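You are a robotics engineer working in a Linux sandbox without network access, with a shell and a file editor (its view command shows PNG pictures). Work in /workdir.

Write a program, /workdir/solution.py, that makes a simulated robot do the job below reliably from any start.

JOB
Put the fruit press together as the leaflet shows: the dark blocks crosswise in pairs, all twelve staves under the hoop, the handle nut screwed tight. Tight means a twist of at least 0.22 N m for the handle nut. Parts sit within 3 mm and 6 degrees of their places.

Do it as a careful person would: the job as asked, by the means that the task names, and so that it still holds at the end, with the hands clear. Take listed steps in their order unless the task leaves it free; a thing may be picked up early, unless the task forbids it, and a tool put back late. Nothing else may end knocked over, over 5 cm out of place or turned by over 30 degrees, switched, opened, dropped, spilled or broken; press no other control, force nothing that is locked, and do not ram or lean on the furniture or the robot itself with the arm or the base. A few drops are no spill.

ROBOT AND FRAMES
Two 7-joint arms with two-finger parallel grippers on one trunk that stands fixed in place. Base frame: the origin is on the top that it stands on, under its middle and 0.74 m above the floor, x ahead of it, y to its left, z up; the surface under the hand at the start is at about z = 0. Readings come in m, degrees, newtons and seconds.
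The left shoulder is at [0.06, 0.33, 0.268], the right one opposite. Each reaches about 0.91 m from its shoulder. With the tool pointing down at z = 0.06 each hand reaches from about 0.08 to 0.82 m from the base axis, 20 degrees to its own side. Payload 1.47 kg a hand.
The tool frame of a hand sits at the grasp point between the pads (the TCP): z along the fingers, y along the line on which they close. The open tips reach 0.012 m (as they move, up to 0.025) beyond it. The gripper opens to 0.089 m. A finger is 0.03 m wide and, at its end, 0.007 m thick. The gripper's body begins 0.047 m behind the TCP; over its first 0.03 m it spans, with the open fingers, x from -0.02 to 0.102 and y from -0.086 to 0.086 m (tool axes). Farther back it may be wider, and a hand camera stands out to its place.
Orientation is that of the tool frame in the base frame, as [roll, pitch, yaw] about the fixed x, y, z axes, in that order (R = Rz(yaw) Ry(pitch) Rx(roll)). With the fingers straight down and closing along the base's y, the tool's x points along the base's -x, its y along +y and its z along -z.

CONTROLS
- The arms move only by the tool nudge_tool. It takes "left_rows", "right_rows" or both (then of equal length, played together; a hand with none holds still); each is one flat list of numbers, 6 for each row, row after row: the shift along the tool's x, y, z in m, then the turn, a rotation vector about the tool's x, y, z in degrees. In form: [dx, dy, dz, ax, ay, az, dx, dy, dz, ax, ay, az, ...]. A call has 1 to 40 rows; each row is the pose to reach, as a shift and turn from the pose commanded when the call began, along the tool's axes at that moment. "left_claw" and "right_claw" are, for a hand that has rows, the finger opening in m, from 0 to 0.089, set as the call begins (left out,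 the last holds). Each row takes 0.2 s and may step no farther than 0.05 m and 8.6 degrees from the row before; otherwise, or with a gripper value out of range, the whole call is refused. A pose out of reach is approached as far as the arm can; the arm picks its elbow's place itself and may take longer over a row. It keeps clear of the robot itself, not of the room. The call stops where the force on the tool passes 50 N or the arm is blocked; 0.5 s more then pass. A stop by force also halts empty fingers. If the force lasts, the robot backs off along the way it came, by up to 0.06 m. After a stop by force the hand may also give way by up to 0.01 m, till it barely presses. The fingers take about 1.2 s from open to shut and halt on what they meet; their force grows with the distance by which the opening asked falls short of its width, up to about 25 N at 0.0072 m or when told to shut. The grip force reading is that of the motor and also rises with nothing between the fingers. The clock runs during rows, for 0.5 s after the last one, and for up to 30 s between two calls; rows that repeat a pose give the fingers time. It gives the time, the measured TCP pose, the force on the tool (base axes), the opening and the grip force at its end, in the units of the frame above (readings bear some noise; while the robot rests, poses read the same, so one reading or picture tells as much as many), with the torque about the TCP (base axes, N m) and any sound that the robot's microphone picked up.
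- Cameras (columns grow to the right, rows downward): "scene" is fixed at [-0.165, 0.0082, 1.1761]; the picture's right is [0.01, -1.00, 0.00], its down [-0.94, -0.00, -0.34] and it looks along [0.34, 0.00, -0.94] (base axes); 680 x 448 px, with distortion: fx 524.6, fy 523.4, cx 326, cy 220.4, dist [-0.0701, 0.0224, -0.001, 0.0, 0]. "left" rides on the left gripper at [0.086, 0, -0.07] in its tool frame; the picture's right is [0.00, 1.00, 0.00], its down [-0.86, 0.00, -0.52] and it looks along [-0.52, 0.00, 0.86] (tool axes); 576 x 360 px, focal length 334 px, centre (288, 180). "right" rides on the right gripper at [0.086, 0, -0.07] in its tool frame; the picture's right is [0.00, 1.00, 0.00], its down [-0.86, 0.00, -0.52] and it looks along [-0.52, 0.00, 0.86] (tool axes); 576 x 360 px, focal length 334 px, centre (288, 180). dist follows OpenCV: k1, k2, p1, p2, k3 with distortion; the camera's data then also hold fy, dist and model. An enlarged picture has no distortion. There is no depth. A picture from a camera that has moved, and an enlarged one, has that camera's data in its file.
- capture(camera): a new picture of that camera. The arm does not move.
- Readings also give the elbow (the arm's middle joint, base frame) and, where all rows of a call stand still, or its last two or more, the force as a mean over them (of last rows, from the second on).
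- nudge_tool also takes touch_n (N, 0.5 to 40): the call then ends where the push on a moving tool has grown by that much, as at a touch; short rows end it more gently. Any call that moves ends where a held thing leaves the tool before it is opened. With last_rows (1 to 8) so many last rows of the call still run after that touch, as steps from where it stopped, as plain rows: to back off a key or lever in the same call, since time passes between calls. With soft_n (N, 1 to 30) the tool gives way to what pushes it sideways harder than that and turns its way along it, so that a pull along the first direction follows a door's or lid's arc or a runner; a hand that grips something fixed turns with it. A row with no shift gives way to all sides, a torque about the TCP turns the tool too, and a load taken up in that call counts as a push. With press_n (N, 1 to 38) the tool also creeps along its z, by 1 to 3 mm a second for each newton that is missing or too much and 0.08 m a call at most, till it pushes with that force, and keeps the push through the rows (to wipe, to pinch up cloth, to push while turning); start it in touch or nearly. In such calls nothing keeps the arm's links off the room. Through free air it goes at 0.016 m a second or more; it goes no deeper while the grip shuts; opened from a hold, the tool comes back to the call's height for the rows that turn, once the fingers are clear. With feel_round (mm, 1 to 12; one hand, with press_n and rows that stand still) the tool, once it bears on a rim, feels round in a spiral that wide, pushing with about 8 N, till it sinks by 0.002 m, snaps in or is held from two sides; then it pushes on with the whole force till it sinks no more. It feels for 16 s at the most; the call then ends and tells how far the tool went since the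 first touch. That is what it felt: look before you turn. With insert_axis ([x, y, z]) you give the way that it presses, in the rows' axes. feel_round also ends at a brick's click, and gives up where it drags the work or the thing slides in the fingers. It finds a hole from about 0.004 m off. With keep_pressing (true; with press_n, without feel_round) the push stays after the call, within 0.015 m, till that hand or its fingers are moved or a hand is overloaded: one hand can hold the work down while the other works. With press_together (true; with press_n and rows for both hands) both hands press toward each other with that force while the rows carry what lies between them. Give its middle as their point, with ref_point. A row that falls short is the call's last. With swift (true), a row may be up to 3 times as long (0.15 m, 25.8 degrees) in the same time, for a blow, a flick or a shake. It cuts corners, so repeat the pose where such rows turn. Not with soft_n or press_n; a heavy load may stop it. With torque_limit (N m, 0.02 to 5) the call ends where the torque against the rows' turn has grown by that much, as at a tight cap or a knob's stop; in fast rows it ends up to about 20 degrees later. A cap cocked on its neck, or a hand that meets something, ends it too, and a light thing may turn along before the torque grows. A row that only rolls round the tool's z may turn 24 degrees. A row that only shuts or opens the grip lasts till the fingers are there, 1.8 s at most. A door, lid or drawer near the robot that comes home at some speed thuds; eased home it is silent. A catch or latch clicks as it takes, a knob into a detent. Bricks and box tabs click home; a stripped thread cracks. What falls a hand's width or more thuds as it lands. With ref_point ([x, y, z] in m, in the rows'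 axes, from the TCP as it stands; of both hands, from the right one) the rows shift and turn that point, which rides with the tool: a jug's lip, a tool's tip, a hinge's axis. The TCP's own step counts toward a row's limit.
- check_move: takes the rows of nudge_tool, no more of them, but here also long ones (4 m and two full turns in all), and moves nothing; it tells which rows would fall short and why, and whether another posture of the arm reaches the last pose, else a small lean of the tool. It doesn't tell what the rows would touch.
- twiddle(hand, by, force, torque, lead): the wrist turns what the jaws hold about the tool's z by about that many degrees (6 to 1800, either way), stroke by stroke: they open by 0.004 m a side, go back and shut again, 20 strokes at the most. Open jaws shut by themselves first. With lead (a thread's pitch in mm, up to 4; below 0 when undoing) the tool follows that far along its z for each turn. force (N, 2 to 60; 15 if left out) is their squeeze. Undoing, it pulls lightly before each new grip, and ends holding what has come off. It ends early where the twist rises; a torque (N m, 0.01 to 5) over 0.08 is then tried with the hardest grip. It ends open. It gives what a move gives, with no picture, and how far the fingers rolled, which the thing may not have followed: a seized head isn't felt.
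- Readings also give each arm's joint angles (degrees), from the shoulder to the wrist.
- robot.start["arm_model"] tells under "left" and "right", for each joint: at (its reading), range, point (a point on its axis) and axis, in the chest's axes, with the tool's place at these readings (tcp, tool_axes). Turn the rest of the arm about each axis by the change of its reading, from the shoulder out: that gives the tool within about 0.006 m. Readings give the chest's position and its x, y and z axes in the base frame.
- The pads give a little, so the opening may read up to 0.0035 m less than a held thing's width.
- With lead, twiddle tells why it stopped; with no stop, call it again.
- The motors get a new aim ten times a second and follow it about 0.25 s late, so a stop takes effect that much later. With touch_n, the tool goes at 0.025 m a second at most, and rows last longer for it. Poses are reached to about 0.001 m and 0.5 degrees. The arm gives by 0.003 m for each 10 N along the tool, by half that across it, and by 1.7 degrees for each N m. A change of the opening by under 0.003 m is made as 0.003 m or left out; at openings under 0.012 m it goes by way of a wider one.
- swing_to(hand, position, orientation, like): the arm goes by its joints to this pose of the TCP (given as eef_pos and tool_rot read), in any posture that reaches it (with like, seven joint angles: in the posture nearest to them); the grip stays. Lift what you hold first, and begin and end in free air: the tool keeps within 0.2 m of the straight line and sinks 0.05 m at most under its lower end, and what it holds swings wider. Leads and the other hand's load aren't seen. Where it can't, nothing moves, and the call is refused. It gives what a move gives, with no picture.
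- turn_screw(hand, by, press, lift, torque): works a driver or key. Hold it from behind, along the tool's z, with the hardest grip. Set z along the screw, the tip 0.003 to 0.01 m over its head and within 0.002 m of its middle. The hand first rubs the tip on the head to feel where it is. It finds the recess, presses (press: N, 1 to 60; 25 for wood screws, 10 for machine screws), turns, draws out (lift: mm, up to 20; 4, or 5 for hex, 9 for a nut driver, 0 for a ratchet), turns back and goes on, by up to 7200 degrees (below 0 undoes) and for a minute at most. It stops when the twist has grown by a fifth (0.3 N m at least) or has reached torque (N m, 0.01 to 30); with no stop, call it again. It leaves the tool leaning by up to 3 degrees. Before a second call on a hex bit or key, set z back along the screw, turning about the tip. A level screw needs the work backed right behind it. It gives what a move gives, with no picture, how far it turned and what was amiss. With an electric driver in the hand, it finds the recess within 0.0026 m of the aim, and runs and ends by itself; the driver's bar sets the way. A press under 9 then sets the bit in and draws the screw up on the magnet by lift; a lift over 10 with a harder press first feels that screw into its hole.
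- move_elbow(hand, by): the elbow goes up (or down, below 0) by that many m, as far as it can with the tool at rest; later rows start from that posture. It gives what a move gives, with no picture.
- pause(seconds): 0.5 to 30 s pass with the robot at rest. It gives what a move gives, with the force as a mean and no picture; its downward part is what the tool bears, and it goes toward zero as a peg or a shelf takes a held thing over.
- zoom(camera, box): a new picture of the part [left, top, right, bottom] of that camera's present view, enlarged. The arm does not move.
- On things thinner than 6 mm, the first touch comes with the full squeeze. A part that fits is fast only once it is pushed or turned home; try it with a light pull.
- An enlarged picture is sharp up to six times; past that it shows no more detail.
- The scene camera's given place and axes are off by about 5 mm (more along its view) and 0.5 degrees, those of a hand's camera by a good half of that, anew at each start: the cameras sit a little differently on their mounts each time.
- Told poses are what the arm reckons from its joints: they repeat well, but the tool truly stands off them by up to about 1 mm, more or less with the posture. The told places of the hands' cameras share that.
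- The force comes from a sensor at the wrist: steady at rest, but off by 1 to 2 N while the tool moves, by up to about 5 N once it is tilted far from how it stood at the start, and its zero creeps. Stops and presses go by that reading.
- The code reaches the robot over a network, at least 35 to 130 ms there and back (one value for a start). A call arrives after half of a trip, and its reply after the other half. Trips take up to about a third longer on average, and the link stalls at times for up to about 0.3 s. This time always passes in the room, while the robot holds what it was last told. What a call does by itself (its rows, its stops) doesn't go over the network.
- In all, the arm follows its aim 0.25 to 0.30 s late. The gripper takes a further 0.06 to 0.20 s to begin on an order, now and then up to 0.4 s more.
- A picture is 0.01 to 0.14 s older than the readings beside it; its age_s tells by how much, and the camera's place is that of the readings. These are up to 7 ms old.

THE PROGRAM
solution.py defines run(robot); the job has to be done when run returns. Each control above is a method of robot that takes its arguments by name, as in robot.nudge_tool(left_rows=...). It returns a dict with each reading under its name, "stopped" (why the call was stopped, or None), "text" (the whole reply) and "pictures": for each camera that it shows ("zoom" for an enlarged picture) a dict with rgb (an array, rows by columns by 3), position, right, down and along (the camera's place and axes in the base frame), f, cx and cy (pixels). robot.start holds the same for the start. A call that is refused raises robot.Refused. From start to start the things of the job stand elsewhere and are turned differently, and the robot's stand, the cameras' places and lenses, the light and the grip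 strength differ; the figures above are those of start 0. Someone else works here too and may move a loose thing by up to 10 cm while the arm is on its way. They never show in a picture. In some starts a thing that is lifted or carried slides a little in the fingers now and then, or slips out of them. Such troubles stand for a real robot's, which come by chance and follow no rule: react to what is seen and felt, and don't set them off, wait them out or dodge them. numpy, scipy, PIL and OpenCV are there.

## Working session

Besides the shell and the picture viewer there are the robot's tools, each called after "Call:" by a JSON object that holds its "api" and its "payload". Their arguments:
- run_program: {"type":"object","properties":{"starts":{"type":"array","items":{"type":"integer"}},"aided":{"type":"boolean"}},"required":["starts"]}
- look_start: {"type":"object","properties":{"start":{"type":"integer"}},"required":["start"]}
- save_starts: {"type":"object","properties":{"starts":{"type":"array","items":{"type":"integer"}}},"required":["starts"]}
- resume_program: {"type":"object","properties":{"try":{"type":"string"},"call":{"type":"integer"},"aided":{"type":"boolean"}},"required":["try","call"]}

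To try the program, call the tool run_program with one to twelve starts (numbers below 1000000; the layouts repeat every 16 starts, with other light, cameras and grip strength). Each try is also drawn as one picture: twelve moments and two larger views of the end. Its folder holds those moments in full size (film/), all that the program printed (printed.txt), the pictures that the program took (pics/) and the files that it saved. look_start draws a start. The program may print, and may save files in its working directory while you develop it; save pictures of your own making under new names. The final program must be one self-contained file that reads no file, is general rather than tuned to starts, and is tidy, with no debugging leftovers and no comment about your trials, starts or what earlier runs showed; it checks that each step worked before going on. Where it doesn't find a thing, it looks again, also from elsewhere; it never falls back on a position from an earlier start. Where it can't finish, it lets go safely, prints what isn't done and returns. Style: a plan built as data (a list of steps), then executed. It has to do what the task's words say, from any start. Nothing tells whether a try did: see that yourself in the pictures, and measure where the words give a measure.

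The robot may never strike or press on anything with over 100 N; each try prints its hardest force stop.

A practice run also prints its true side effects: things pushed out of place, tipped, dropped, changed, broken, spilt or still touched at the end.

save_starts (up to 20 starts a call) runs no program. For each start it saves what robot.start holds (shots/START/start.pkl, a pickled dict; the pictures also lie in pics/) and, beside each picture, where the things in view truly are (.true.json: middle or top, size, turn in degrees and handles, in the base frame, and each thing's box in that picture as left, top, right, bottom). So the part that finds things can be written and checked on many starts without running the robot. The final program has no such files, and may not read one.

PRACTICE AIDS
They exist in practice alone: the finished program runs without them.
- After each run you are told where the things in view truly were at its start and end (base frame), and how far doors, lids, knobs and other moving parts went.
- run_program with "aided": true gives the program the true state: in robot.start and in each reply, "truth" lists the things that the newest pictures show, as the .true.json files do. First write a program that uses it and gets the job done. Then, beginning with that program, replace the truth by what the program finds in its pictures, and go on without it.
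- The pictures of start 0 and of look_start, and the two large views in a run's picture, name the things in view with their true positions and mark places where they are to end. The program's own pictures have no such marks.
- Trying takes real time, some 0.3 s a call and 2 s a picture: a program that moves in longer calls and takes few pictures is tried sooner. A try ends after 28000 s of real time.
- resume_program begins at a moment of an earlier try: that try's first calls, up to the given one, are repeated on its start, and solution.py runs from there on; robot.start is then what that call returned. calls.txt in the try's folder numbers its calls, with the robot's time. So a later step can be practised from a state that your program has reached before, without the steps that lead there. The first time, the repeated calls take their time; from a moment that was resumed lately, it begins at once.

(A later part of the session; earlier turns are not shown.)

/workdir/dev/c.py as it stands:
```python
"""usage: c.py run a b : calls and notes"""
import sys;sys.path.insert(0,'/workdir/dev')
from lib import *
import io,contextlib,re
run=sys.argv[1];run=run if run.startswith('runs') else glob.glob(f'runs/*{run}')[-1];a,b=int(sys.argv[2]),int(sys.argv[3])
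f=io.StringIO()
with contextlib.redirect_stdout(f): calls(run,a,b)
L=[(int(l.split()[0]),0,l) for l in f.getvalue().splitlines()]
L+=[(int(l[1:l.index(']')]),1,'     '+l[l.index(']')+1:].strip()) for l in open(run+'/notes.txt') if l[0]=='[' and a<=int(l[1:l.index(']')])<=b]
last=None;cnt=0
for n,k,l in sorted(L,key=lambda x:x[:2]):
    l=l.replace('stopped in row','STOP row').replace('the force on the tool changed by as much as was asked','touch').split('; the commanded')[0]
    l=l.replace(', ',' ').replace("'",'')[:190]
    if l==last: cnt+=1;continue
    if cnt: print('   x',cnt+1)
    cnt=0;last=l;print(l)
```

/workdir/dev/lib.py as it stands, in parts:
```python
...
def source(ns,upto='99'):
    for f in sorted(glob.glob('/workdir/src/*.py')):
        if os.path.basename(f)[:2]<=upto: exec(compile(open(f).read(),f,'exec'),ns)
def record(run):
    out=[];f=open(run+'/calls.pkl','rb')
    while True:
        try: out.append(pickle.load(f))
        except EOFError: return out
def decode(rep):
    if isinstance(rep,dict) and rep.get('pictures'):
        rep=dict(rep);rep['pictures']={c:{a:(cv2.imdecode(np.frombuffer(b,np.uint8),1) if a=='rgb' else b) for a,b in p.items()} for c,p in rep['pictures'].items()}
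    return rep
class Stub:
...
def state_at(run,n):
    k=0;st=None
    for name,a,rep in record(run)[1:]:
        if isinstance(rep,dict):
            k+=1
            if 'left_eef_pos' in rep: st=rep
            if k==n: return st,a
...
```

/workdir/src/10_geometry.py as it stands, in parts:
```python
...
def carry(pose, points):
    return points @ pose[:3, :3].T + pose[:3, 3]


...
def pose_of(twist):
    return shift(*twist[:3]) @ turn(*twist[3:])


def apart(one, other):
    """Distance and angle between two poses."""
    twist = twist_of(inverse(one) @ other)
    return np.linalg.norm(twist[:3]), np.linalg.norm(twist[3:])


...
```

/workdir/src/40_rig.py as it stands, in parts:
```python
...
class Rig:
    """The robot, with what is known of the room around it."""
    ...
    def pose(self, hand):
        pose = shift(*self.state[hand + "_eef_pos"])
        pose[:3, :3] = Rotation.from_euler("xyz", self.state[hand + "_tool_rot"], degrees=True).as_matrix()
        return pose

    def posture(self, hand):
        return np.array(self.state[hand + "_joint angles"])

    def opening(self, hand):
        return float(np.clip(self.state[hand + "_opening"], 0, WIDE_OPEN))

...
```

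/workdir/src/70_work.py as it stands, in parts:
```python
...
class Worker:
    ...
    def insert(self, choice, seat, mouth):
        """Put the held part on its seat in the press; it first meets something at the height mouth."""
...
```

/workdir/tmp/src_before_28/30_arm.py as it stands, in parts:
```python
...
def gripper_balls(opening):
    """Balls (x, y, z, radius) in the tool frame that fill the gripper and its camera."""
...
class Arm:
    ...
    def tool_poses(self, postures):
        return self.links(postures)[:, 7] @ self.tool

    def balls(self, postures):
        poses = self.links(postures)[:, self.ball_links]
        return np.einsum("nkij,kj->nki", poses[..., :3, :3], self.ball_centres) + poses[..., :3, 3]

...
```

View /workdir/runs/028_start65/film.png

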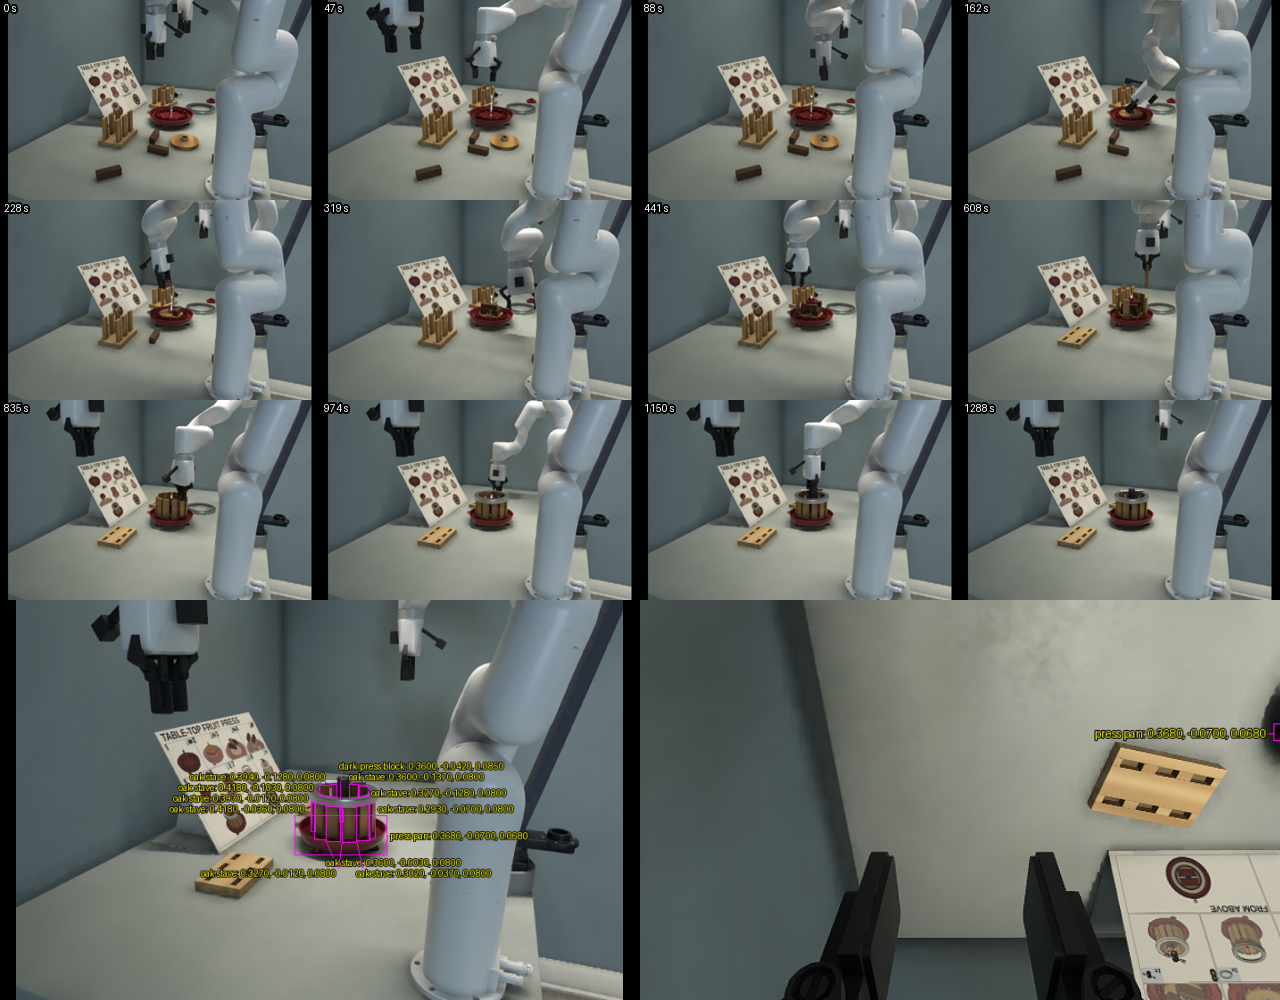

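Call:
{"api": "run_program", "payload": {"starts": [59,62,66,67,68,69,70,71], "aided": true}}

```text
start 59: the program ran to its end; ended at 1226 s after 672 calls; force stops 0; side effects: none; picture: runs/029_start59/film.png
truly, at the start (base frame, m): press pan middle [0.368, -0.07, 0.068], turned -90.0 degrees; oak stave middle [0.439, 0.187, 0.056], turned 1.0 degrees; oak stave middle [0.44, 0.137, 0.056], turned 1.0 degrees; oak stave middle [0.44, 0.087, 0.056], turned 1.0 degrees; oak stave middle [0.495, 0.188, 0.056], turned 1.0 degrees; oak stave middle [0.495, 0.138, 0.056], turned 1.0 degrees; oak stave middle [0.496, 0.088, 0.056], turned 1.0 degrees; oak stave middle [0.423, -0.219, 0.056], turned 1.0 degrees; oak stave middle [0.424, -0.269, 0.056], turned 1.0 degrees; oak stave middle [0.425, -0.319, 0.056], turned 1.0 degrees; oak stave middle [0.479, -0.218, 0.056], turned 1.0 degrees; oak stave middle [0.48, -0.268, 0.056], turned 1.0 degrees; oak stave middle [0.481, -0.318, 0.056], turned 1.0 degrees; dark press block middle [0.363, 0.332, 0.013], turned 2.0 degrees; dark press block middle [0.066, 0.172, 0.013], turned -131.0 degrees; dark press block middle [0.439, 0.271, 0.013], turned -88.0 degrees
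truly, at the end (base frame, m): press pan middle [0.369, -0.07, 0.068], turned -90.0 degrees; oak stave middle [0.302, -0.037, 0.08], turned -30.0 degrees; oak stave middle [0.327, -0.012, 0.08], turned 120.0 degrees; oak stave middle [0.427, -0.07, 0.08], turned 0.0 degrees; oak stave middle [0.394, -0.127, 0.08], turned -60.0 degrees; oak stave middle [0.419, -0.103, 0.08], turned -30.0 degrees; oak stave middle [0.327, -0.128, 0.08], turned 60.0 degrees; oak stave middle [0.361, -0.137, 0.08], turned 90.0 degrees; oak stave middle [0.394, -0.012, 0.08], turned 60.0 degrees; oak stave middle [0.303, -0.104, 0.08], turned 30.0 degrees; oak stave middle [0.293, -0.07, 0.08], turned 0.0 degrees; oak stave middle [0.418, -0.036, 0.08], turned 30.0 degrees; oak stave middle [0.36, -0.003, 0.08], turned 90.0 degrees; dark press block middle [0.332, -0.07, 0.059], turned -90.0 degrees; dark press block middle [0.389, -0.07, 0.059], turned -90.0 degrees; dark press block middle [0.361, -0.099, 0.085], turned 1.0 degrees
[81] TROUBLE the block is not where it was
[507] == shift nut right 1.16 2 3 (-22.8 0.0 22.5 | 160.4 -0.0 81.7) (424.7 -473.8 3.3 | 1
The handle nut is down and bore a twist of 0.41 N m.
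The press is put together.
calls 672 real 2285 cpu 181

start 62: the program ran to its end; ended at 1340 s after 732 calls; force stops 0; side effects: none; picture: runs/029_start62/film.png
truly, at the start (base frame, m): press pan middle [0.368, 0.03, 0.068], turned -90.0 degrees; oak stave middle [0.457, 0.275, 0.056], turned 0.0 degrees; oak stave middle [0.457, 0.225, 0.056], turned 0.0 degrees; oak stave middle [0.457, 0.175, 0.056], turned 0.0 degrees; oak stave middle [0.513, 0.275, 0.056], turned 0.0 degrees; oak stave middle [0.513, 0.225, 0.056], turned 0.0 degrees; oak stave middle [0.513, 0.175, 0.056], turned 0.0 degrees; oak stave middle [0.439, -0.15, 0.056], turned -1.0 degrees; oak stave middle [0.438, -0.2, 0.056], turned -1.0 degrees; oak stave middle [0.438, -0.25, 0.056], turned -1.0 degrees; oak stave middle [0.495, -0.151, 0.056], turned -1.0 degrees; oak stave middle [0.494, -0.201, 0.056], turned -1.0 degrees; oak stave middle [0.494, -0.251, 0.056], turned -1.0 degrees; dark press block middle [0.319, 0.372, 0.013], turned -137.0 degrees; dark press block middle [0.557, 0.39, 0.013], turned -56.0 degrees; dark press block middle [0.448, 0.383, 0.013], turned -21.0 degrees
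truly, at the end (base frame, m): press pan middle [0.368, 0.03, 0.068], turned -90.0 degrees; oak stave middle [0.418, -0.004, 0.08], turned -30.0 degrees; oak stave middle [0.36, 0.097, 0.08], turned 90.0 degrees; oak stave middle [0.293, 0.03, 0.08], turned 0.0 degrees; oak stave middle [0.427, 0.03, 0.08], turned 0.0 degrees; oak stave middle [0.36, -0.037, 0.08], turned -90.0 degrees; oak stave middle [0.393, -0.028, 0.08], turned -60.0 degrees; oak stave middle [0.302, 0.063, 0.08], turned -30.0 degrees; oak stave middle [0.393, 0.088, 0.08], turned -120.0 degrees; oak stave middle [0.326, -0.028, 0.08], turned -120.0 degrees; oak stave middle [0.327, 0.088, 0.08], turned -60.0 degrees; oak stave middle [0.302, -0.003, 0.08], turned 30.0 degrees; oak stave middle [0.418, 0.063, 0.08], turned 30.0 degrees; dark press block middle [0.36, 0.059, 0.085], turned -179.0 degrees; dark press block middle [0.388, 0.03, 0.059], turned -90.0 degrees; dark press block middle [0.36, 0.001, 0.085], turned -179.0 degrees
[435] TROUBLE the stave slipped out of the fingers
[466] == shift stave right 0.76 1 4 (-23.9 0.0 85.6 | 0.0 144.0 0.0) (349.0 -371.8 0.0 | 0
[555] == shift nut right 0.96 0 3 (-21.6 0.0 23.4 | 0.0 135.0 0.0) (519.7 -393.4 3.3 | 16.
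The handle nut is down and bore a twist of 0.41 N m.
The press is put together.
calls 732 real 2988 cpu 710

start 66: the program ran to its end; ended at 1229 s after 686 calls; force stops 0; side effects: none; picture: runs/029_start66/film.png
truly, at the start (base frame, m): press pan middle [0.368, 0.08, 0.068], turned -90.0 degrees; oak stave middle [0.44, 0.367, 0.056], turned 9.0 degrees; oak stave middle [0.448, 0.317, 0.056], turned 9.0 degrees; oak stave middle [0.456, 0.268, 0.056], turned 9.0 degrees; oak stave middle [0.496, 0.375, 0.056], turned 9.0 degrees; oak stave middle [0.503, 0.326, 0.056], turned 9.0 degrees; oak stave middle [0.511, 0.277, 0.056], turned 9.0 degrees; oak stave middle [0.457, -0.071, 0.056], turned 2.0 degrees; oak stave middle [0.459, -0.121, 0.056], turned 2.0 degrees; oak stave middle [0.46, -0.171, 0.056], turned 2.0 degrees; oak stave middle [0.513, -0.07, 0.056], turned 2.0 degrees; oak stave middle [0.515, -0.12, 0.056], turned 2.0 degrees; oak stave middle [0.516, -0.17, 0.056], turned 2.0 degrees; dark press block middle [0.166, 0.464, 0.013], turned -145.0 degrees; dark press block middle [0.496, 0.498, 0.013], turned 16.0 degrees; dark press block middle [0.384, 0.452, 0.013], turned 91.0 degrees
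truly, at the end (base frame, m): press pan middle [0.368, 0.08, 0.068], turned -90.0 degrees; oak stave middle [0.418, 0.047, 0.08], turned -31.0 degrees; oak stave middle [0.393, 0.022, 0.08], turned -61.0 degrees; oak stave middle [0.293, 0.08, 0.08], turned 0.0 degrees; oak stave middle [0.427, 0.08, 0.08], turned -1.0 degrees; oak stave middle [0.36, 0.013, 0.08], turned -90.0 degrees; oak stave middle [0.36, 0.147, 0.08], turned 89.0 degrees; oak stave middle [0.302, 0.113, 0.08], turned -30.0 degrees; oak stave middle [0.326, 0.022, 0.08], turned -121.0 degrees; oak stave middle [0.302, 0.046, 0.08], turned 29.0 degrees; oak stave middle [0.326, 0.138, 0.08], turned -61.0 degrees; oak stave middle [0.393, 0.138, 0.08], turned 59.0 degrees; oak stave middle [0.418, 0.113, 0.08], turned 30.0 degrees; dark press block middle [0.361, 0.109, 0.085], turned 180.0 degrees; dark press block middle [0.331, 0.079, 0.059], turned -90.0 degrees; dark press block middle [0.389, 0.079, 0.059], turned 90.0 degrees
[154] TROUBLE the block is not where it was
[170] TROUBLE the fingers missed the block
[514] == shift nut left 1.94 2 3 (-22.8 0.0 22.5 | 160.4 -0.0 81.7) (158.6 -87.1 3.3 | -21
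The handle nut is down and bore a twist of 0.50 N m.
The press is put together.
calls 686 real 2287 cpu 157

start 67: the program ran to its end; ended at 1288 s after 687 calls; force stops 0; side effects: none; picture: runs/029_start67/film.png
truly, at the start (base frame, m): press pan middle [0.25, 0.079, 0.068], turned -84.0 degrees; oak stave middle [0.449, 0.303, 0.056], turned -11.0 degrees; oak stave middle [0.439, 0.254, 0.056], turned -11.0 degrees; oak stave middle [0.43, 0.205, 0.056], turned -11.0 degrees; oak stave middle [0.504, 0.292, 0.056], turned -11.0 degrees; oak stave middle [0.494, 0.243, 0.056], turned -11.0 degrees; oak stave middle [0.485, 0.194, 0.056], turned -11.0 degrees; oak stave middle [0.434, -0.142, 0.056], turned -4.0 degrees; oak stave middle [0.43, -0.192, 0.056], turned -4.0 degrees; oak stave middle [0.426, -0.242, 0.056], turned -4.0 degrees; oak stave middle [0.489, -0.146, 0.056], turned -4.0 degrees; oak stave middle [0.486, -0.196, 0.056], turned -4.0 degrees; oak stave middle [0.482, -0.246, 0.056], turned -4.0 degrees; dark press block middle [0.465, 0.038, 0.013], turned 6.0 degrees; dark press block middle [0.332, 0.292, 0.013], turned 83.0 degrees; dark press block middle [0.228, 0.256, 0.013], turned 8.0 degrees
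truly, at the end (base frame, m): press pan middle [0.25, 0.079, 0.068], turned -84.0 degrees; oak stave middle [0.202, 0.133, 0.08], turned -54.0 degrees; oak stave middle [0.281, 0.024, 0.08], turned -54.0 degrees; oak stave middle [0.296, 0.117, 0.08], turned -145.0 degrees; oak stave middle [0.181, 0.106, 0.08], turned -24.0 degrees; oak stave middle [0.303, 0.051, 0.08], turned -24.0 degrees; oak stave middle [0.309, 0.085, 0.08], turned 6.0 degrees; oak stave middle [0.234, 0.144, 0.08], turned 96.0 degrees; oak stave middle [0.187, 0.039, 0.08], turned 36.0 degrees; oak stave middle [0.269, 0.139, 0.08], turned 65.0 degrees; oak stave middle [0.248, 0.011, 0.08], turned 96.0 degrees; oak stave middle [0.175, 0.072, 0.08], turned 6.0 degrees; oak stave middle [0.214, 0.017, 0.08], turned 66.0 degrees; dark press block middle [0.271, 0.082, 0.059], turned 95.0 degrees; dark press block middle [0.244, 0.049, 0.085], turned -174.0 degrees; dark press block middle [0.238, 0.106, 0.085], turned -174.0 degrees
[503] == shift nut right 1.53 2 3 (-22.8 0.0 22.5 | 160.4 -0.0 81.7) (501.0 -402.7 3.3 | 1
[536] TROUBLE the nut is not where it was
The handle nut is down and bore a twist of 0.54 N m.
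The press is put together.
calls 687 real 2458 cpu 183

start 68: the program ran to its end; ended at 1268 s after 719 calls; force stops 0; side effects: none; picture: runs/029_start68/film.png
truly, at the start (base frame, m): press pan middle [0.318, 0.18, 0.068], turned -90.0 degrees; oak stave middle [0.385, 0.43, 0.056], turned -2.0 degrees; oak stave middle [0.383, 0.38, 0.056], turned -2.0 degrees; oak stave middle [0.381, 0.33, 0.056], turned -2.0 degrees; oak stave middle [0.441, 0.428, 0.056], turned -2.0 degrees; oak stave middle [0.439, 0.378, 0.056], turned -2.0 degrees; oak stave middle [0.437, 0.328, 0.056], turned -2.0 degrees; oak stave middle [0.413, 0.002, 0.056], turned 4.0 degrees; oak stave middle [0.416, -0.048, 0.056], turned 4.0 degrees; oak stave middle [0.42, -0.098, 0.056], turned 4.0 degrees; oak stave middle [0.469, 0.006, 0.056], turned 4.0 degrees; oak stave middle [0.472, -0.044, 0.056], turned 4.0 degrees; oak stave middle [0.476, -0.094, 0.056], turned 4.0 degrees; dark press block middle [0.133, 0.201, 0.013], turned -38.0 degrees; dark press block middle [0.257, 0.539, 0.013], turned -58.0 degrees; dark press block middle [0.55, 0.531, 0.013], turned -68.0 degrees
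truly, at the end (base frame, m): press pan middle [0.319, 0.18, 0.068], turned -90.0 degrees; oak stave middle [0.244, 0.18, 0.08], turned 0.0 degrees; oak stave middle [0.369, 0.213, 0.08], turned 30.0 degrees; oak stave middle [0.343, 0.122, 0.08], turned -60.0 degrees; oak stave middle [0.368, 0.146, 0.08], turned -30.0 degrees; oak stave middle [0.377, 0.18, 0.08], turned 0.0 degrees; oak stave middle [0.343, 0.239, 0.08], turned -120.0 degrees; oak stave middle [0.252, 0.147, 0.08], turned 30.0 degrees; oak stave middle [0.276, 0.122, 0.08], turned 60.0 degrees; oak stave middle [0.252, 0.214, 0.08], turned -30.0 degrees; oak stave middle [0.31, 0.248, 0.08], turned 90.0 degrees; dark press block middle [0.31, 0.152, 0.085], turned 0.0 degrees; dark press block middle [0.282, 0.18, 0.059], turned 90.0 degrees; dark press block middle [0.31, 0.21, 0.085], turned 0.0 degrees; oak pressing disc middle [0.31, 0.181, 0.045], turned -156.0 degrees; pressure plate middle [0.311, 0.18, 0.108], turned -139.0 degrees
[408] TROUBLE the stave slipped out of the fingers
[539] == shift nut left 1.64 2 3 (-22.8 0.0 22.5 | 160.4 -0.0 81.7) (329.7 -280.4 3.3 | 16
The handle nut is down and bore a twist of 0.43 N m.
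The press is put together.
calls 719 real 2322 cpu 161

start 69: the program ran to its end; ended at 1256 s after 679 calls; force stops 0; side effects: none; picture: runs/029_start69/film.png
truly, at the start (base frame, m): press pan middle [0.368, -0.02, 0.068], turned -90.0 degrees; oak stave middle [0.475, 0.23, 0.056], turned 1.0 degrees; oak stave middle [0.476, 0.181, 0.056], turned 1.0 degrees; oak stave middle [0.476, 0.131, 0.056], turned 1.0 degrees; oak stave middle [0.531, 0.231, 0.056], turned 1.0 degrees; oak stave middle [0.532, 0.181, 0.056], turned 1.0 degrees; oak stave middle [0.532, 0.131, 0.056], turned 1.0 degrees; oak stave middle [0.444, -0.205, 0.056], turned 6.0 degrees; oak stave middle [0.449, -0.254, 0.056], turned 6.0 degrees; oak stave middle [0.454, -0.304, 0.056], turned 6.0 degrees; oak stave middle [0.499, -0.199, 0.056], turned 6.0 degrees; oak stave middle [0.505, -0.249, 0.056], turned 6.0 degrees; oak stave middle [0.51, -0.298, 0.056], turned 6.0 degrees; dark press block middle [0.347, 0.439, 0.013], turned 61.0 degrees; dark press block middle [0.313, 0.307, 0.013], turned -176.0 degrees; dark press block middle [0.434, 0.315, 0.013], turned 121.0 degrees
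truly, at the end (base frame, m): press pan middle [0.368, -0.02, 0.068], turned -90.0 degrees; oak stave middle [0.327, 0.038, 0.08], turned -60.0 degrees; oak stave middle [0.428, -0.02, 0.08], turned 0.0 degrees; oak stave middle [0.293, -0.021, 0.08], turned -1.0 degrees; oak stave middle [0.302, 0.014, 0.08], turned -30.0 degrees; oak stave middle [0.36, 0.047, 0.08], turned -90.0 degrees; oak stave middle [0.36, -0.087, 0.08], turned -90.0 degrees; oak stave middle [0.418, -0.053, 0.08], turned -30.0 degrees; oak stave middle [0.302, -0.053, 0.08], turned 30.0 degrees; oak stave middle [0.394, 0.038, 0.08], turned 60.0 degrees; oak stave middle [0.394, -0.078, 0.08], turned -60.0 degrees; oak stave middle [0.418, 0.014, 0.08], turned 30.0 degrees; dark press block middle [0.361, -0.049, 0.085], turned -180.0 degrees; dark press block middle [0.389, -0.02, 0.059], turned 90.0 degrees; dark press block middle [0.361, 0.008, 0.085], turned 180.0 degrees; oak pressing disc middle [0.36, -0.02, 0.045], turned 142.0 degrees
[494] == shift nut right 0.49 0 10 (-12.6 0.0 8.0 | 0.0 90.0 0.0) (406.0 -465.2 15.0 | -69
[516] == shift nut right 0.35 0 3 (-21.6 0.0 23.4 | 0.0 135.0 0.0) (405.7 -442.9 3.3 | -16
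The handle nut is down and bore a twist of 0.43 N m.
The press is put together.
calls 679 real 2280 cpu 154

start 70: the program ran to its end; ended at 1288 s after 699 calls; force stops 0; side effects: none; picture: runs/029_start70/film.png
truly, at the start (base frame, m): press pan middle [0.213, -0.062, 0.068], turned -70.0 degrees; oak stave middle [0.435, 0.021, 0.056], turned 20.0 degrees; oak stave middle [0.453, -0.026, 0.056], turned 20.0 degrees; oak stave middle [0.47, -0.073, 0.056], turned 20.0 degrees; oak stave middle [0.488, 0.04, 0.056], turned 20.0 degrees; oak stave middle [0.505, -0.007, 0.056], turned 20.0 degrees; oak stave middle [0.522, -0.053, 0.056], turned 20.0 degrees; oak stave middle [0.383, -0.344, 0.056], turned 22.0 degrees; oak stave middle [0.401, -0.391, 0.056], turned 22.0 degrees; oak stave middle [0.42, -0.437, 0.056], turned 22.0 degrees; oak stave middle [0.435, -0.323, 0.056], turned 22.0 degrees; oak stave middle [0.453, -0.37, 0.056], turned 22.0 degrees; oak stave middle [0.472, -0.416, 0.056], turned 22.0 degrees; dark press block middle [0.336, 0.159, 0.013], turned -11.0 degrees; dark press block middle [0.441, 0.147, 0.013], turned -177.0 degrees; dark press block middle [0.165, 0.128, 0.013], turned -110.0 degrees
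truly, at the end (base frame, m): press pan middle [0.213, -0.062, 0.068], turned -70.0 degrees; oak stave middle [0.248, -0.014, 0.08], turned 50.0 degrees; oak stave middle [0.217, 0.001, 0.08], turned 80.0 degrees; oak stave middle [0.183, -0.002, 0.08], turned 110.0 degrees; oak stave middle [0.154, -0.022, 0.08], turned -40.0 degrees; oak stave middle [0.257, -0.108, 0.08], turned -40.0 degrees; oak stave middle [0.271, -0.076, 0.08], turned -11.0 degrees; oak stave middle [0.143, -0.088, 0.08], turned -159.0 degrees; oak stave middle [0.162, -0.116, 0.08], turned 52.0 degrees; oak stave middle [0.194, -0.131, 0.08], turned 81.0 degrees; oak stave middle [0.268, -0.042, 0.08], turned 20.0 degrees; oak stave middle [0.228, -0.128, 0.08], turned 110.0 degrees; oak stave middle [0.14, -0.054, 0.08], turned 170.0 degrees; dark press block middle [0.233, -0.055, 0.059], turned 110.0 degrees; dark press block middle [0.178, -0.074, 0.059], turned 110.0 degrees; dark press block middle [0.195, -0.037, 0.085], turned -160.0 degrees
[507] TROUBLE the hoop is off its seat
[533] == shift nut right 2.04 2 3 (-22.8 0.0 22.5 | 160.4 -0.0 81.7) (520.3 -564.3 3.3 | -
The handle nut is down and bore a twist of 0.44 N m.
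The press is put together.
calls 699 real 2456 cpu 199

start 71: the program ran to its end; ended at 1385 s after 774 calls; force stops 0; side effects: none; picture: runs/029_start71/film.png
truly, at the start (base frame, m): press pan middle [0.29, 0.138, 0.068], turned 179.0 degrees; oak stave middle [0.442, 0.303, 0.056], turned 0.0 degrees; oak stave middle [0.442, 0.253, 0.056], turned 0.0 degrees; oak stave middle [0.442, 0.203, 0.056], turned 0.0 degrees; oak stave middle [0.498, 0.302, 0.056], turned 0.0 degrees; oak stave middle [0.498, 0.252, 0.056], turned 0.0 degrees; oak stave middle [0.498, 0.202, 0.056], turned 0.0 degrees; oak stave middle [0.467, -0.031, 0.056], turned -9.0 degrees; oak stave middle [0.459, -0.081, 0.056], turned -9.0 degrees; oak stave middle [0.452, -0.13, 0.056], turned -9.0 degrees; oak stave middle [0.522, -0.04, 0.056], turned -9.0 degrees; oak stave middle [0.515, -0.089, 0.056], turned -9.0 degrees; oak stave middle [0.507, -0.139, 0.056], turned -9.0 degrees; dark press block middle [0.17, 0.34, 0.013], turned -76.0 degrees; dark press block middle [0.373, 0.386, 0.013], turned 27.0 degrees; dark press block middle [0.196, 0.477, 0.013], turned 113.0 degrees
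truly, at the end (base frame, m): press pan middle [0.29, 0.138, 0.068], turned 179.0 degrees; oak stave middle [0.324, 0.204, 0.08], turned 60.0 degrees; oak stave middle [0.348, 0.179, 0.08], turned 30.0 degrees; oak stave middle [0.347, 0.112, 0.08], turned -31.0 degrees; oak stave middle [0.289, 0.08, 0.08], turned -90.0 degrees; oak stave middle [0.357, 0.146, 0.08], turned 0.0 degrees; oak stave middle [0.322, 0.088, 0.08], turned -61.0 degrees; oak stave middle [0.255, 0.089, 0.08], turned 59.0 degrees; oak stave middle [0.232, 0.114, 0.08], turned 29.0 degrees; oak stave middle [0.223, 0.147, 0.08], turned 0.0 degrees; oak stave middle [0.291, 0.213, 0.08], turned 90.0 degrees; oak stave middle [0.257, 0.204, 0.08], turned -61.0 degrees; oak stave middle [0.232, 0.18, 0.08], turned -31.0 degrees; dark press block middle [0.319, 0.146, 0.085], turned -90.0 degrees; dark press block middle [0.289, 0.117, 0.059], turned -1.0 degrees; dark press block middle [0.261, 0.147, 0.085], turned 90.0 degrees
[155] TROUBLE the block is not where it was
[162] == shift block left 2.75 3 17 (0.0 6.3 32.9 | 100.8 -100.8 41.8) (311.0 390.7 0.0 | 
[171] TROUBLE the fingers missed the block
[184] == shift block left 2.99 16 17 (-13.3 0.0 32.0 | 0.0 145.0 0.0) (311.0 390.7 0.0 | 0
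[581] == shift nut right 0.47 0 10 (-12.6 0.0 8.0 | 0.0 90.0 0.0) (440.6 -290.6 15.0 | -10
[603] == shift nut right 0.41 0 3 (-21.6 0.0 23.4 | 0.0 135.0 0.0) (424.6 -275.0 3.3 | -21
The handle nut is down and bore a twist of 0.48 N m.
The press is put together.
calls 774 real 2514 cpu 180
```

```bash
cd /workdir; python3 dev/c.py 029_start66 152 182 | cut -c1-230 | grep -v "^[0-9]* swing"; echo; python3 dev/c.py 029_start71 153 192 | cut -c1-230 | grep -v "^[0-9]* swing"
```

```text
152 nudge l  [0.153 0.4858 0.0644] [180.0 29.5 124.1] F [-0.1 0.2 0.6] w 0.0888 284.7 
153 nudge l {touch_n: 8} [0.1669 0.467 0.0255] [179.5 29.5 124.4] F [0.0 -0.2 1.0] w 0.0888 287.4 
154 capture l
     examine block (-0.0 -0.3 -0.3 | 0.3 -0.3 0.5) [0.99 0.39 1.  ]
     TROUBLE the block is not where it was
155 nudge l  [0.1661 0.4672 0.1839] [179.6 29.7 124.5] F [0.3 -0.3 0.7] w 0.0888 289.8 
160 capture l
162 zoom l
164 zoom l
     seek block (167.1 464.1 -0.0 | 0.0 0.0 -55.0) 1 [((167.0 464.4 -0.4 | -0.0 0.0 -55.1) array([0.98 0.95 1.  ]) T[0.2 1.1 -0.4 tilt 0/0])]
     == block left 2.02 4
166 zoom l
     examine block (-0.4 -0.5 0.2 | -0.1 -0.6 0.3) [1. 1. 1.]
167 nudge l  [0.185 0.4383 0.0581] [-179.9 -44.5 125.5] F [0.5 0.3 0.2] w 0.0888 305.5 
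168 nudge l {touch_n: 8} [0.179 0.4463 0.0481] [-179.9 -44.5 125.5] F [0.1 0.4 0.0] w 0.0888 306.9 
169 zoom l
     examine block (-0.1 0.3 0.3 | -0.0 0.1 0.1) [1. 1. 1.]
170 nudge l {left_claw: 0.0} [0.1794 0.4463 0.0483] [180.0 -44.5 125.5] F [0.2 0.6 -0.1] w 0.0 309.2 
     TROUBLE the fingers missed the block
171 nudge l {left_claw: 0.089} [0.1794 0.4463 0.0482] [180.0 -44.5 125.5] F [0.2 0.5 0.0] w 0.0888 311.4 
172 nudge l  [0.1787 0.4471 0.1854] [-179.9 -44.3 125.4] F [-0.2 0.3 -0.3] w 0.0888 313.4 
175 capture l
177 zoom l
180 zoom l
     seek block (165.3 465.8 -0.4 | -0.0 0.0 -55.1) 1 [((165.3 466.0 -0.3 | -0.0 -0.0 -55.1) array([1.   0.95 1.  ]) T[0.1 0.3 -0.3 tilt 0/0])]
     == block left 1.51 2
182 zoom l
     examine block (0.3 0.1 -0.2 | 0.1 0.0 -0.1) [1. 1. 1.]

153 nudge l  [0.2193 0.487 0.0645] [179.9 30.0 22.7] F [-0.3 -0.3 0.2] w 0.0889 291.9 
154 nudge l {touch_n: 8} [0.1983 0.4768 0.0254] [179.9 30.0 22.7] F [-0.1 -0.3 0.1] w 0.0889 294.7 
155 capture l
     examine block (-2.3 -1.3 0.3 | -0.2 -0.0 2.0) [0.34 0.21 1.  ]
     TROUBLE the block is not where it was
156 nudge l  [0.1993 0.4763 0.1836] [-180.0 30.1 22.6] F [0.0 -0.3 -0.2] w 0.0889 297.1 
158 capture l
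160 zoom l
162 zoom l
     seek block (141.2 422.8 -0.0 | -0.0 0.0 19.5) 1 [((141.2 422.9 0.1 | 0.0 -0.1 19.4) array([0.99 0.99 1.  ]) T[-0.8 0.1 0.1 tilt 0/0])]
     == shift block left 2.75 3 17 (0.0 6.3 32.9 | 100.8 -100.8 41.8) (311.0 390.7 0.0 | 0.0 0.0 180.0)
163 nudge l {left_claw: 0.044} [0.1388 0.4818 0.2038] [179.9 -3.0 92.4] F [-0.1 -0.4 0.0] w 0.044 310.2 
167 zoom l
     examine block (0.0 0.5 0.1 | 0.2 0.0 -0.0) [1. 1. 1.]
168 nudge l  [0.179 0.3036 0.065] [-179.5 -44.8 103.4] F [0.0 -0.5 0.3] w 0.044 316.4 
169 nudge l {touch_n: 8} [0.1792 0.3034 0.0652] [-179.5 -44.8 103.4] F [-0.1 -0.5 0.2] w 0.044 317.2 
170 zoom l
     examine block (0.1 0.3 0.3 | -0.1 0.0 0.0) [1. 1. 1.]
171 nudge l {left_claw: 0.0} [0.1792 0.3033 0.0651] [-179.5 -44.8 103.4] F [0.0 -0.5 0.3] w 0.0 319.2 
     TROUBLE the fingers missed the block
172 nudge l {left_claw: 0.04} [0.1791 0.3034 0.0651] [-179.5 -44.8 103.4] F [0.1 -0.4 0.3] w 0.04 320.8 
173 nudge l  [0.1782 0.3041 0.1938] [-179.5 -44.7 103.4] F [0.2 -0.3 -0.1] w 0.04 322.8 
178 capture l
180 zoom l
184 zoom l
     seek block (169.2 339.3 0.0 | 0.0 0.0 -166.2) 1 [((169.9 339.2 0.2 | 0.0 -0.0 13.6) array([0.99 0.99 1.  ]) T[-0.3 -0.7 0.2 tilt 0/0])]
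     == shift block left 2.99 16 17 (-13.3 0.0 32.0 | 0.0 145.0 0.0) (311.0 390.7 0.0 | 0.0 0.0 180.0)
185 nudge l {left_claw: 0.089} [0.1865 0.2825 0.1976] [179.8 -2.3 -75.9] F [21.6 -0.3 -13.0] w 0.0832 349.0 
187 zoom l
     examine block (-0.9 -0.1 -0.1 | -0.0 -0.4 -0.0) [1. 1. 1.]
188 nudge l  [0.2086 0.3486 0.0679] [-179.6 35.3 13.4] F [-0.4 -0.3 0.1] w 0.0889 352.6 
189 nudge l {touch_n: 8} [0.1839 0.3425 0.0323] [179.8 35.2 13.6] F [-0.2 -0.4 0.0] w 0.0889 355.3 
190 zoom l
     examine block (0.0 0.2 -0.1 | -0.0 -0.3 0.1) [1. 1. 1.]
191 nudge l {left_claw: 0.0} [0.1841 0.3425 0.0326] [179.8 35.2 13.6] F [-0.3 -0.3 0.6] w 0.0739 357.1 
192 nudge l  [0.1841 0.3431 0.0562] [-179.8 35.7 13.9] F [-0.3 -0.1 -0.6] w 0.0739 358.7 
```

```bash
cd /workdir && python3 dev/c.py 029_start70 492 533 | cut -c1-200 | grep -v "^[0-9]* swing" | grep -E "^ |touch"; echo; python3 dev/c.py 029_start67 530 548 | cut -c1-230 | grep -E "^ "
```

```text
     in hand (0.4 -2.5 -2.1 | -1.9 -4.7 0.1) [0.85 0.99 0.46] T?
     pan (-0.9 1.2 -0.2 | -0.1 0.0 -0.1) [0.76 1.   0.17]
496 nudge l {touch_n: 4} [0.2743 -0.0744 0.1624] [175.3 2.5 -100.3] F [0.0 0.6 -3.1] w 0.0216 853.0 
500 nudge l {touch_n: 5} [0.2737 -0.0741 0.1479] [175.1 2.6 -100.0] F [0.4 0.3 -2.2] w 0.0204 858.0 STOP row 6 (left hand): touch
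     lower (-0.3 0.2 7.6 | 0.1 0.1 0.2) [ 0.4  0.3 -2.2] (0 0)
     in hand (-1.0 1.7 -3.4 | -2.7 2.3 0.2) [0.95 0.85 0.51] T?
502 nudge l {touch_n: 7} [0.2739 -0.0767 0.1478] [176.8 4.3 -100.3] F [0.2 0.1 -1.0] w 0.0204 861.2 STOP row 4 (left hand): touch
     lower (0.3 0.8 2.0 | -1.0 0.6 -0.0) [ 0.2  0.1 -1. ] (0 0)
     pan (0.3 -1.7 0.1 | -0.1 0.0 0.0) [0.78 1.   0.18]
     placed (0.0 3.0 0.8 | -0.3 -0.1 -0.0) [0.86 0.96 0.73] T?
     pan (0.5 -0.2 -0.5 | -0.0 -0.0 0.1) [0.67 0.99 0.32]
     placed (-0.7 3.4 0.8 | -0.6 -0.2 -0.0) [0.93 1.   0.88] T?
     TROUBLE the hoop is off its seat
     seek hoop (205.3 -61.9 115.1 | -0.0 0.0 -10.3) 0 [((205.1 -61.5 115.1 | -0.1 -0.1 -9.8) array([0.86 1.   0.9 ]) T?)]
     == hoop left 0.5 1
     examine hoop (-0.3 0.2 -0.2 | -0.2 -0.1 0.0) [0.83 1.   0.86]
518 nudge l {touch_n: 8} [0.229 -0.1254 0.1436] [179.7 0.3 20.1] F [0.2 0.5 -0.6] w 0.042 899.8 
     examine hoop (0.6 0.9 0.1 | 1.0 -1.0 -0.0) [0.91 1.   0.47]
     in hand (-0.7 -0.3 -1.0 | 0.5 -0.2 -0.0) [0.98 1.   0.42] T?
     pan (0.4 0.7 0.1 | -0.1 -0.0 -0.2) [0.75 0.97 0.2 ]
526 nudge l {touch_n: 4} [0.2297 -0.1298 0.1654] [-179.2 1.4 19.6] F [0.3 0.6 -3.0] w 0.0208 911.0 
530 nudge l {touch_n: 5} [0.2298 -0.1313 0.1437] [-179.4 1.1 19.6] F [0.2 0.3 -2.8] w 0.0204 916.3 STOP row 8 (left hand): touch
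     lower (1.1 0.7 0.1 | 0.3 -0.1 -0.2) [ 0.2  0.3 -2.8] (0 0)
     pan (0.7 -0.1 0.2 | -0.1 -0.1 -0.2) [0.72 0.98 0.19]
     placed (1.1 0.2 0.0 | -0.1 0.0 -0.0) [0.76 1.   0.69] T?
     STEP 20 set the handle nut on the spindle 919
     == shift nut right 2.04 2 3 (-22.8 0.0 22.5 | 160.4 -0.0 81.7) (520.3 -564.3 3.3 | -5.5 13.3 44.8)

     examine nut (-6.2 -1.1 -0.1 | -0.2 0.2 -2.3) [0.82 0.97 1.  ]
     examine nut (0.2 -0.6 0.0 | -0.1 0.1 0.9) [0.24 0.5  0.87]
     TROUBLE the nut is not where it was
     seek nut (451.0 -330.7 0.0 | -0.0 0.0 75.3) 1 [((450.8 -330.9 -0.4 | -0.1 0.1 75.0) array([0.79 0.97 1.  ]) T?)]
     == nut right 0.75 0
     examine nut (-0.2 -0.3 -0.1 | -0.1 0.0 0.2) [0.8  0.72 1.  ]
```

```bash
cd /workdir && export OMP_NUM_THREADS=1 OPENBLAS_NUM_THREADS=1 && cat > tmp/t7.py <<'E'
import sys;sys.path.insert(0,'/workdir/dev')
from lib import *
def note(*a): print(*a)
source(globals())
def selfgap(arm,q,op):
    links=arm.balls(q[None])[0];b=gripper_balls(op);end=carry(arm.tool_poses(q[None])[0],b[:,:3]);w=arm.ball_links>=5;t=arm.ball_links<=2
    c=np.vstack([links[w],end]);r=np.r_[arm.radii[w],b[:,3]]
    g=np.linalg.norm(c[:,None]-links[t],axis=2)-r[:,None]-arm.radii[t];i,j=np.unravel_index(g.argmin(),g.shape)
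    return g.min(),(int(arm.ball_links[w][i]) if i<w.sum() else b[i-w.sum()].round(3).tolist()),int(arm.ball_links[t][j])
ok=[]
for run in sorted(glob.glob('runs/02[1-689]*')):
    rec=record(run);rig=Rig(Stub(decode(rec[0][2])));n=0
    for name,k,rep in rec[1:]:
        if not isinstance(rep,dict): continue
        n+=1
        if name=='nudge_tool':
            h='left' if 'left_rows' in k else 'right';goal=rig.pose(h)@pose_of(k[h+'_rows'][-6:]);rig.state=rep;d=apart(rig.pose(h),goal)
            g=selfgap(rig.arms[h],rig.posture(h),rig.opening(h))
            if not rep['stopped'] and 'press_n' not in k and (d[0]>.003 or d[1]>2.5):
                print(run[5:],n,h[0],np.round(d,3),'gap %.3f'%g[0],g[1:],[l[:110] for l in rep['text'].splitlines() if not l.startswith(('left_','right_','clock','chest','stops so'))][:1])
            else: ok.append((round(g[0],3),run[5:],n,g[1:]))
        elif 'left_eef_pos' in rep: rig.state=rep
ok.sort(key=lambda o:o[0])
for o in ok[:14]: print(o)
print(np.percentile([o[0] for o in ok],[.1,.5,1,2,5]))
E
python3 tmp/t7.py; python3 - <<'E'
import sys;sys.path.insert(0,'/workdir/dev')
from lib import *
st,a=state_at('runs/029_start71',185);print([l for l in st['text'].splitlines() if not l.startswith(('left_','right_','clock','chest'))])
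E
```

```text
021_start43 830 r [0.003 0.51 ] gap 0.166 (5, 2) ["right joints allow a turn about the tool's z of: [200.0, -190.0]"]
021_start44 161 l [0.013 0.079] gap 0.016 ([-0.013, -0.041, 0.014, 0.004], 0) ["left hand out of reach, approached as far as the arm can: row 3 (row 3: the arm would meet the robot's body; s"]
021_start44 162 l [0.108 0.043] gap 0.016 ([-0.013, -0.041, 0.014, 0.004], 0) ["left hand out of reach, approached as far as the arm can: row 1 (row 1: the arm would meet the robot's body; s"]
022_start41 566 r [0.004 0.   ] gap 0.217 (5, 2) ["right joints allow a turn about the tool's z of: [80.0, -280.0]"]
022_start41 587 r [0.003 0.5  ] gap 0.217 (5, 2) ["right joints allow a turn about the tool's z of: [140.0, -210.0]"]
022_start41 594 r [0.004 0.173] gap 0.217 (5, 2) ["right joints allow a turn about the tool's z of: [170.0, -190.0]"]
022_start41 610 r [0.004 0.1  ] gap 0.216 (5, 2) ["right joints allow a turn about the tool's z of: [20.0, -340.0]"]
022_start41 617 r [0.005 0.671] gap 0.216 (5, 2) ["right joints allow a turn about the tool's z of: [40.0, -310.0]"]
022_start41 624 r [0.003 0.224] gap 0.217 (5, 2) ["right joints allow a turn about the tool's z of: [60.0, -290.0]"]
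022_start44 260 r [0.003 0.176] gap 0.170 (5, 2) ["right joints allow a turn about the tool's z of: [120.0, -220.0]"]
022_start44 539 l [0.017 2.49 ] gap 0.159 (5, 2) ["left joints allow a turn about the tool's z of: [40.0, -360.0]"]
023_start46 587 r [0.003 0.141] gap 0.195 (5, 2) ["right joints allow a turn about the tool's z of: [40.0, -300.0]"]
023_start48 600 r [0.003 0.447] gap 0.172 (5, 2) ["right joints allow a turn about the tool's z of: [160.0, -200.0]"]
023_start48 607 r [0.004 0.7  ] gap 0.173 (5, 2) ["right joints allow a turn about the tool's z of: [180.0, -180.0]"]
023_start48 614 r [0.004 0.728] gap 0.164 (5, 2) ["right joints allow a turn about the tool's z of: [20.0, -340.0]"]
023_start48 621 r [0.004 0.728] gap 0.167 (5, 2) ["right joints allow a turn about the tool's z of: [40.0, -320.0]"]
023_start48 628 r [0.003 0.51 ] gap 0.165 (5, 2) ["right joints allow a turn about the tool's z of: [100.0, -300.0]"]
023_start48 649 r [0.003 0.412] gap 0.168 (5, 2) ["right joints allow a turn about the tool's z of: [160.0, -230.0]"]
023_start48 663 r [0.003 0.539] gap 0.168 (5, 2) ["right joints allow a turn about the tool's z of: [200.0, -190.0]"]
023_start48 670 r [0.004 0.5  ] gap 0.171 (5, 2) ["right joints allow a turn about the tool's z of: [180.0, -180.0]"]
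024_start51 765 r [0.003 0.   ] gap 0.188 (5, 2) ["right joints allow a turn about the tool's z of: [70.0, -270.0]"]
024_start51 785 r [0.003 0.   ] gap 0.180 (5, 2) ["right joints allow a turn about the tool's z of: [130.0, -210.0]"]
024_start51 792 r [0.003 0.539] gap 0.180 (5, 2) ["right joints allow a turn about the tool's z of: [150.0, -190.0]"]
024_start51 821 r [0.004 0.458] gap 0.187 (5, 2) ["right joints allow a turn about the tool's z of: [50.0, -290.0]"]
024_start51 842 r [0.003 0.   ] gap 0.186 (5, 2) ["right joints allow a turn about the tool's z of: [110.0, -230.0]"]
025_start54 302 r [0.004 0.312] gap 0.194 (5, 2) ["right joints allow a turn about the tool's z of: [30.0, -330.0]"]
025_start54 304 r [0.003 0.78 ] gap 0.194 (5, 2) ["right joints allow a turn about the tool's z of: [30.0, -330.0]"]
025_start55 486 l [0.003 0.173] gap 0.234 (5, 2) ["left joints allow a turn about the tool's z of: [290.0, -110.0]"]
025_start55 488 l [0.003 0.746] gap 0.232 (5, 2) ["left joints allow a turn about the tool's z of: [290.0, -110.0]"]
026_start56 938 l [0.003 0.   ] gap 0.171 (5, 2) ["left joints allow a turn about the tool's z of: [50.0, -310.0]"]
026_start57 814 r [0.003 0.2  ] gap 0.217 (5, 2) ["right joints allow a turn about the tool's z of: [200.0, -180.0]"]
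026_start57 902 r [0.003 0.141] gap 0.216 (5, 2) ["right joints allow a turn about the tool's z of: [50.0, -310.0]"]
026_start58 1046 r [0.003 0.51 ] gap 0.139 (5, 2) ["right joints allow a turn about the tool's z of: [90.0, -360.0]"]
026_start58 1053 r [0.003 0.317] gap 0.138 (5, 2) ["right joints allow a turn about the tool's z of: [110.0, -360.0]"]
026_start58 1060 r [0.004 0.813] gap 0.139 (5, 2) ["right joints allow a turn about the tool's z of: [130.0, -360.0]"]
028_start63 586 r [0.004 0.374] gap 0.194 (5, 2) ["right joints allow a turn about the tool's z of: [110.0, -230.0]"]
028_start63 593 r [0.004 0.374] gap 0.194 (5, 2) ["right joints allow a turn about the tool's z of: [130.0, -210.0]"]
028_start63 600 r [0.004 0.3  ] gap 0.194 (5, 2) ["right joints allow a turn about the tool's z of: [150.0, -190.0]"]
028_start63 607 r [0.003 0.412] gap 0.193 (5, 2) ["right joints allow a turn about the tool's z of: [170.0, -170.0]"]
028_start63 614 r [0.003 0.5  ] gap 0.193 (5, 2) ["right joints allow a turn about the tool's z of: [10.0, -330.0]"]
028_start63 653 r [0.003 0.   ] gap 0.193 (5, 2) ["right joints allow a turn about the tool's z of: [110.0, -230.0]"]
028_start65 685 r [0.004 0.539] gap 0.163 (5, 2) ["right joints allow a turn about the tool's z of: [170.0, -180.0]"]
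028_start65 699 r [0.003 0.3  ] gap 0.149 (5, 2) ["right joints allow a turn about the tool's z of: [40.0, -310.0]"]
029_start59 562 r [0.003 0.424] gap 0.174 (5, 2) ["right joints allow a turn about the tool's z of: [70.0, -290.0]"]
029_start59 639 r [0.003 0.616] gap 0.166 (5, 2) ["right joints allow a turn about the tool's z of: [130.0, -260.0]"]
029_start62 623 r [0.004 0.647] gap 0.194 (5, 2) ["right joints allow a turn about the tool's z of: [50.0, -290.0]"]
029_start62 654 r [0.004 0.447] gap 0.194 (5, 2) ["right joints allow a turn about the tool's z of: [130.0, -210.0]"]
029_start62 661 r [0.004 0.5  ] gap 0.193 (5, 2) ["right joints allow a turn about the tool's z of: [150.0, -190.0]"]
029_start62 669 r [0.004 0.51 ] gap 0.193 (5, 2) ["right joints allow a turn about the tool's z of: [170.0, -170.0]"]
029_start62 676 r [0.004 0.5  ] gap 0.194 (5, 2) ["right joints allow a turn about the tool's z of: [10.0, -330.0]"]
029_start62 706 r [0.003 0.52 ] gap 0.193 (5, 2) ["right joints allow a turn about the tool's z of: [90.0, -250.0]"]
029_start62 714 r [0.003 0.   ] gap 0.193 (5, 2) ["right joints allow a turn about the tool's z of: [110.0, -230.0]"]
029_start66 168 l [0.031 0.379] gap 0.027 ([0.0, -0.076, -0.071, 0.011], 0) ["left hand out of reach, approached as far as the arm can: row 4 (row 4: the arm would meet the robot's body; s"]
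029_start66 352 l [0.003 0.372] gap 0.199 (5, 2) ["left joints allow a turn about the tool's z of: [270.0, -80.0]"]
029_start67 583 r [0.003 0.424] gap 0.188 (5, 2) ["right joints allow a turn about the tool's z of: [150.0, -190.0]"]
029_start67 606 r [0.004 0.876] gap 0.187 (5, 2) ["right joints allow a turn about the tool's z of: [30.0, -310.0]"]
029_start67 614 r [0.003 0.707] gap 0.187 (5, 2) ["right joints allow a turn about the tool's z of: [50.0, -290.0]"]
029_start67 622 r [0.003 0.447] gap 0.188 (5, 2) ["right joints allow a turn about the tool's z of: [70.0, -270.0]"]
029_start68 614 r [0.004 0.4  ] gap 0.223 (5, 2) ["right joints allow a turn about the tool's z of: [40.0, -320.0]"]
029_start68 703 r [0.004 0.866] gap 0.222 (5, 2) ["right joints allow a turn about the tool's z of: [90.0, -280.0]"]
029_start69 597 r [0.004 0.1  ] gap 0.182 (5, 2) ["right joints allow a turn about the tool's z of: [60.0, -290.0]"]
029_start69 605 r [0.003 0.5  ] gap 0.183 (5, 2) ["right joints allow a turn about the tool's z of: [80.0, -270.0]"]
029_start69 613 r [0.003 0.   ] gap 0.183 (5, 2) ["right joints allow a turn about the tool's z of: [100.0, -250.0]"]
029_start69 664 r [0.003 0.51 ] gap 0.182 (5, 2) ["right joints allow a turn about the tool's z of: [60.0, -290.0]"]
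029_start71 169 l [0.045 0.391] gap 0.032 ([0.013, -0.026, 0.02, 0.004], 0) ["left hand out of reach, approached as far as the arm can: row 1 (row 1: the arm would meet the robot's body; s"]
029_start71 185 l [0.007 0.7  ] gap 0.010 ([0.0, 0.074, -0.069, 0.011], 1) ["left joints allow a turn about the tool's z of: [80.0, -50.0]"]
(np.float64(0.017), '021_start44', 158, ([-0.013, -0.048, 0.008, 0.004], 0))
(np.float64(0.018), '021_start44', 160, ([-0.013, -0.041, 0.014, 0.004], 0))
(np.float64(0.022), '026_start52', 102, ([0.099, 0.0, -0.078, 0.018], 0))
(np.float64(0.023), '026_start52', 98, ([0.099, 0.0, -0.078, 0.018], 0))
(np.float64(0.023), '026_start52', 100, ([0.099, 0.0, -0.078, 0.018], 0))
(np.float64(0.024), '026_start52', 101, ([0.099, 0.0, -0.078, 0.018], 0))
(np.float64(0.026), '026_start56', 277, ([-0.013, -0.04, 0.014, 0.004], 0))
(np.float64(0.026), '029_start66', 172, ([0.0, -0.076, -0.071, 0.011], 0))
(np.float64(0.027), '021_start40', 368, ([-0.013, -0.041, 0.014, 0.004], 0))
(np.float64(0.028), '021_start40', 369, ([-0.013, -0.041, 0.014, 0.004], 0))
(np.float64(0.028), '026_start56', 276, ([-0.013, -0.04, 0.014, 0.004], 0))
(np.float64(0.028), '029_start66', 171, ([0.0, -0.076, -0.071, 0.011], 0))
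(np.float64(0.029), '021_start40', 367, ([-0.013, -0.041, 0.014, 0.004], 0))
(np.float64(0.03), '026_start56', 275, ([-0.013, -0.04, 0.014, 0.004], 0))
[0.03   0.0446 0.055  0.074  0.102 ]
["left joints allow a turn about the tool's z of: [80.0, -50.0]"]
```

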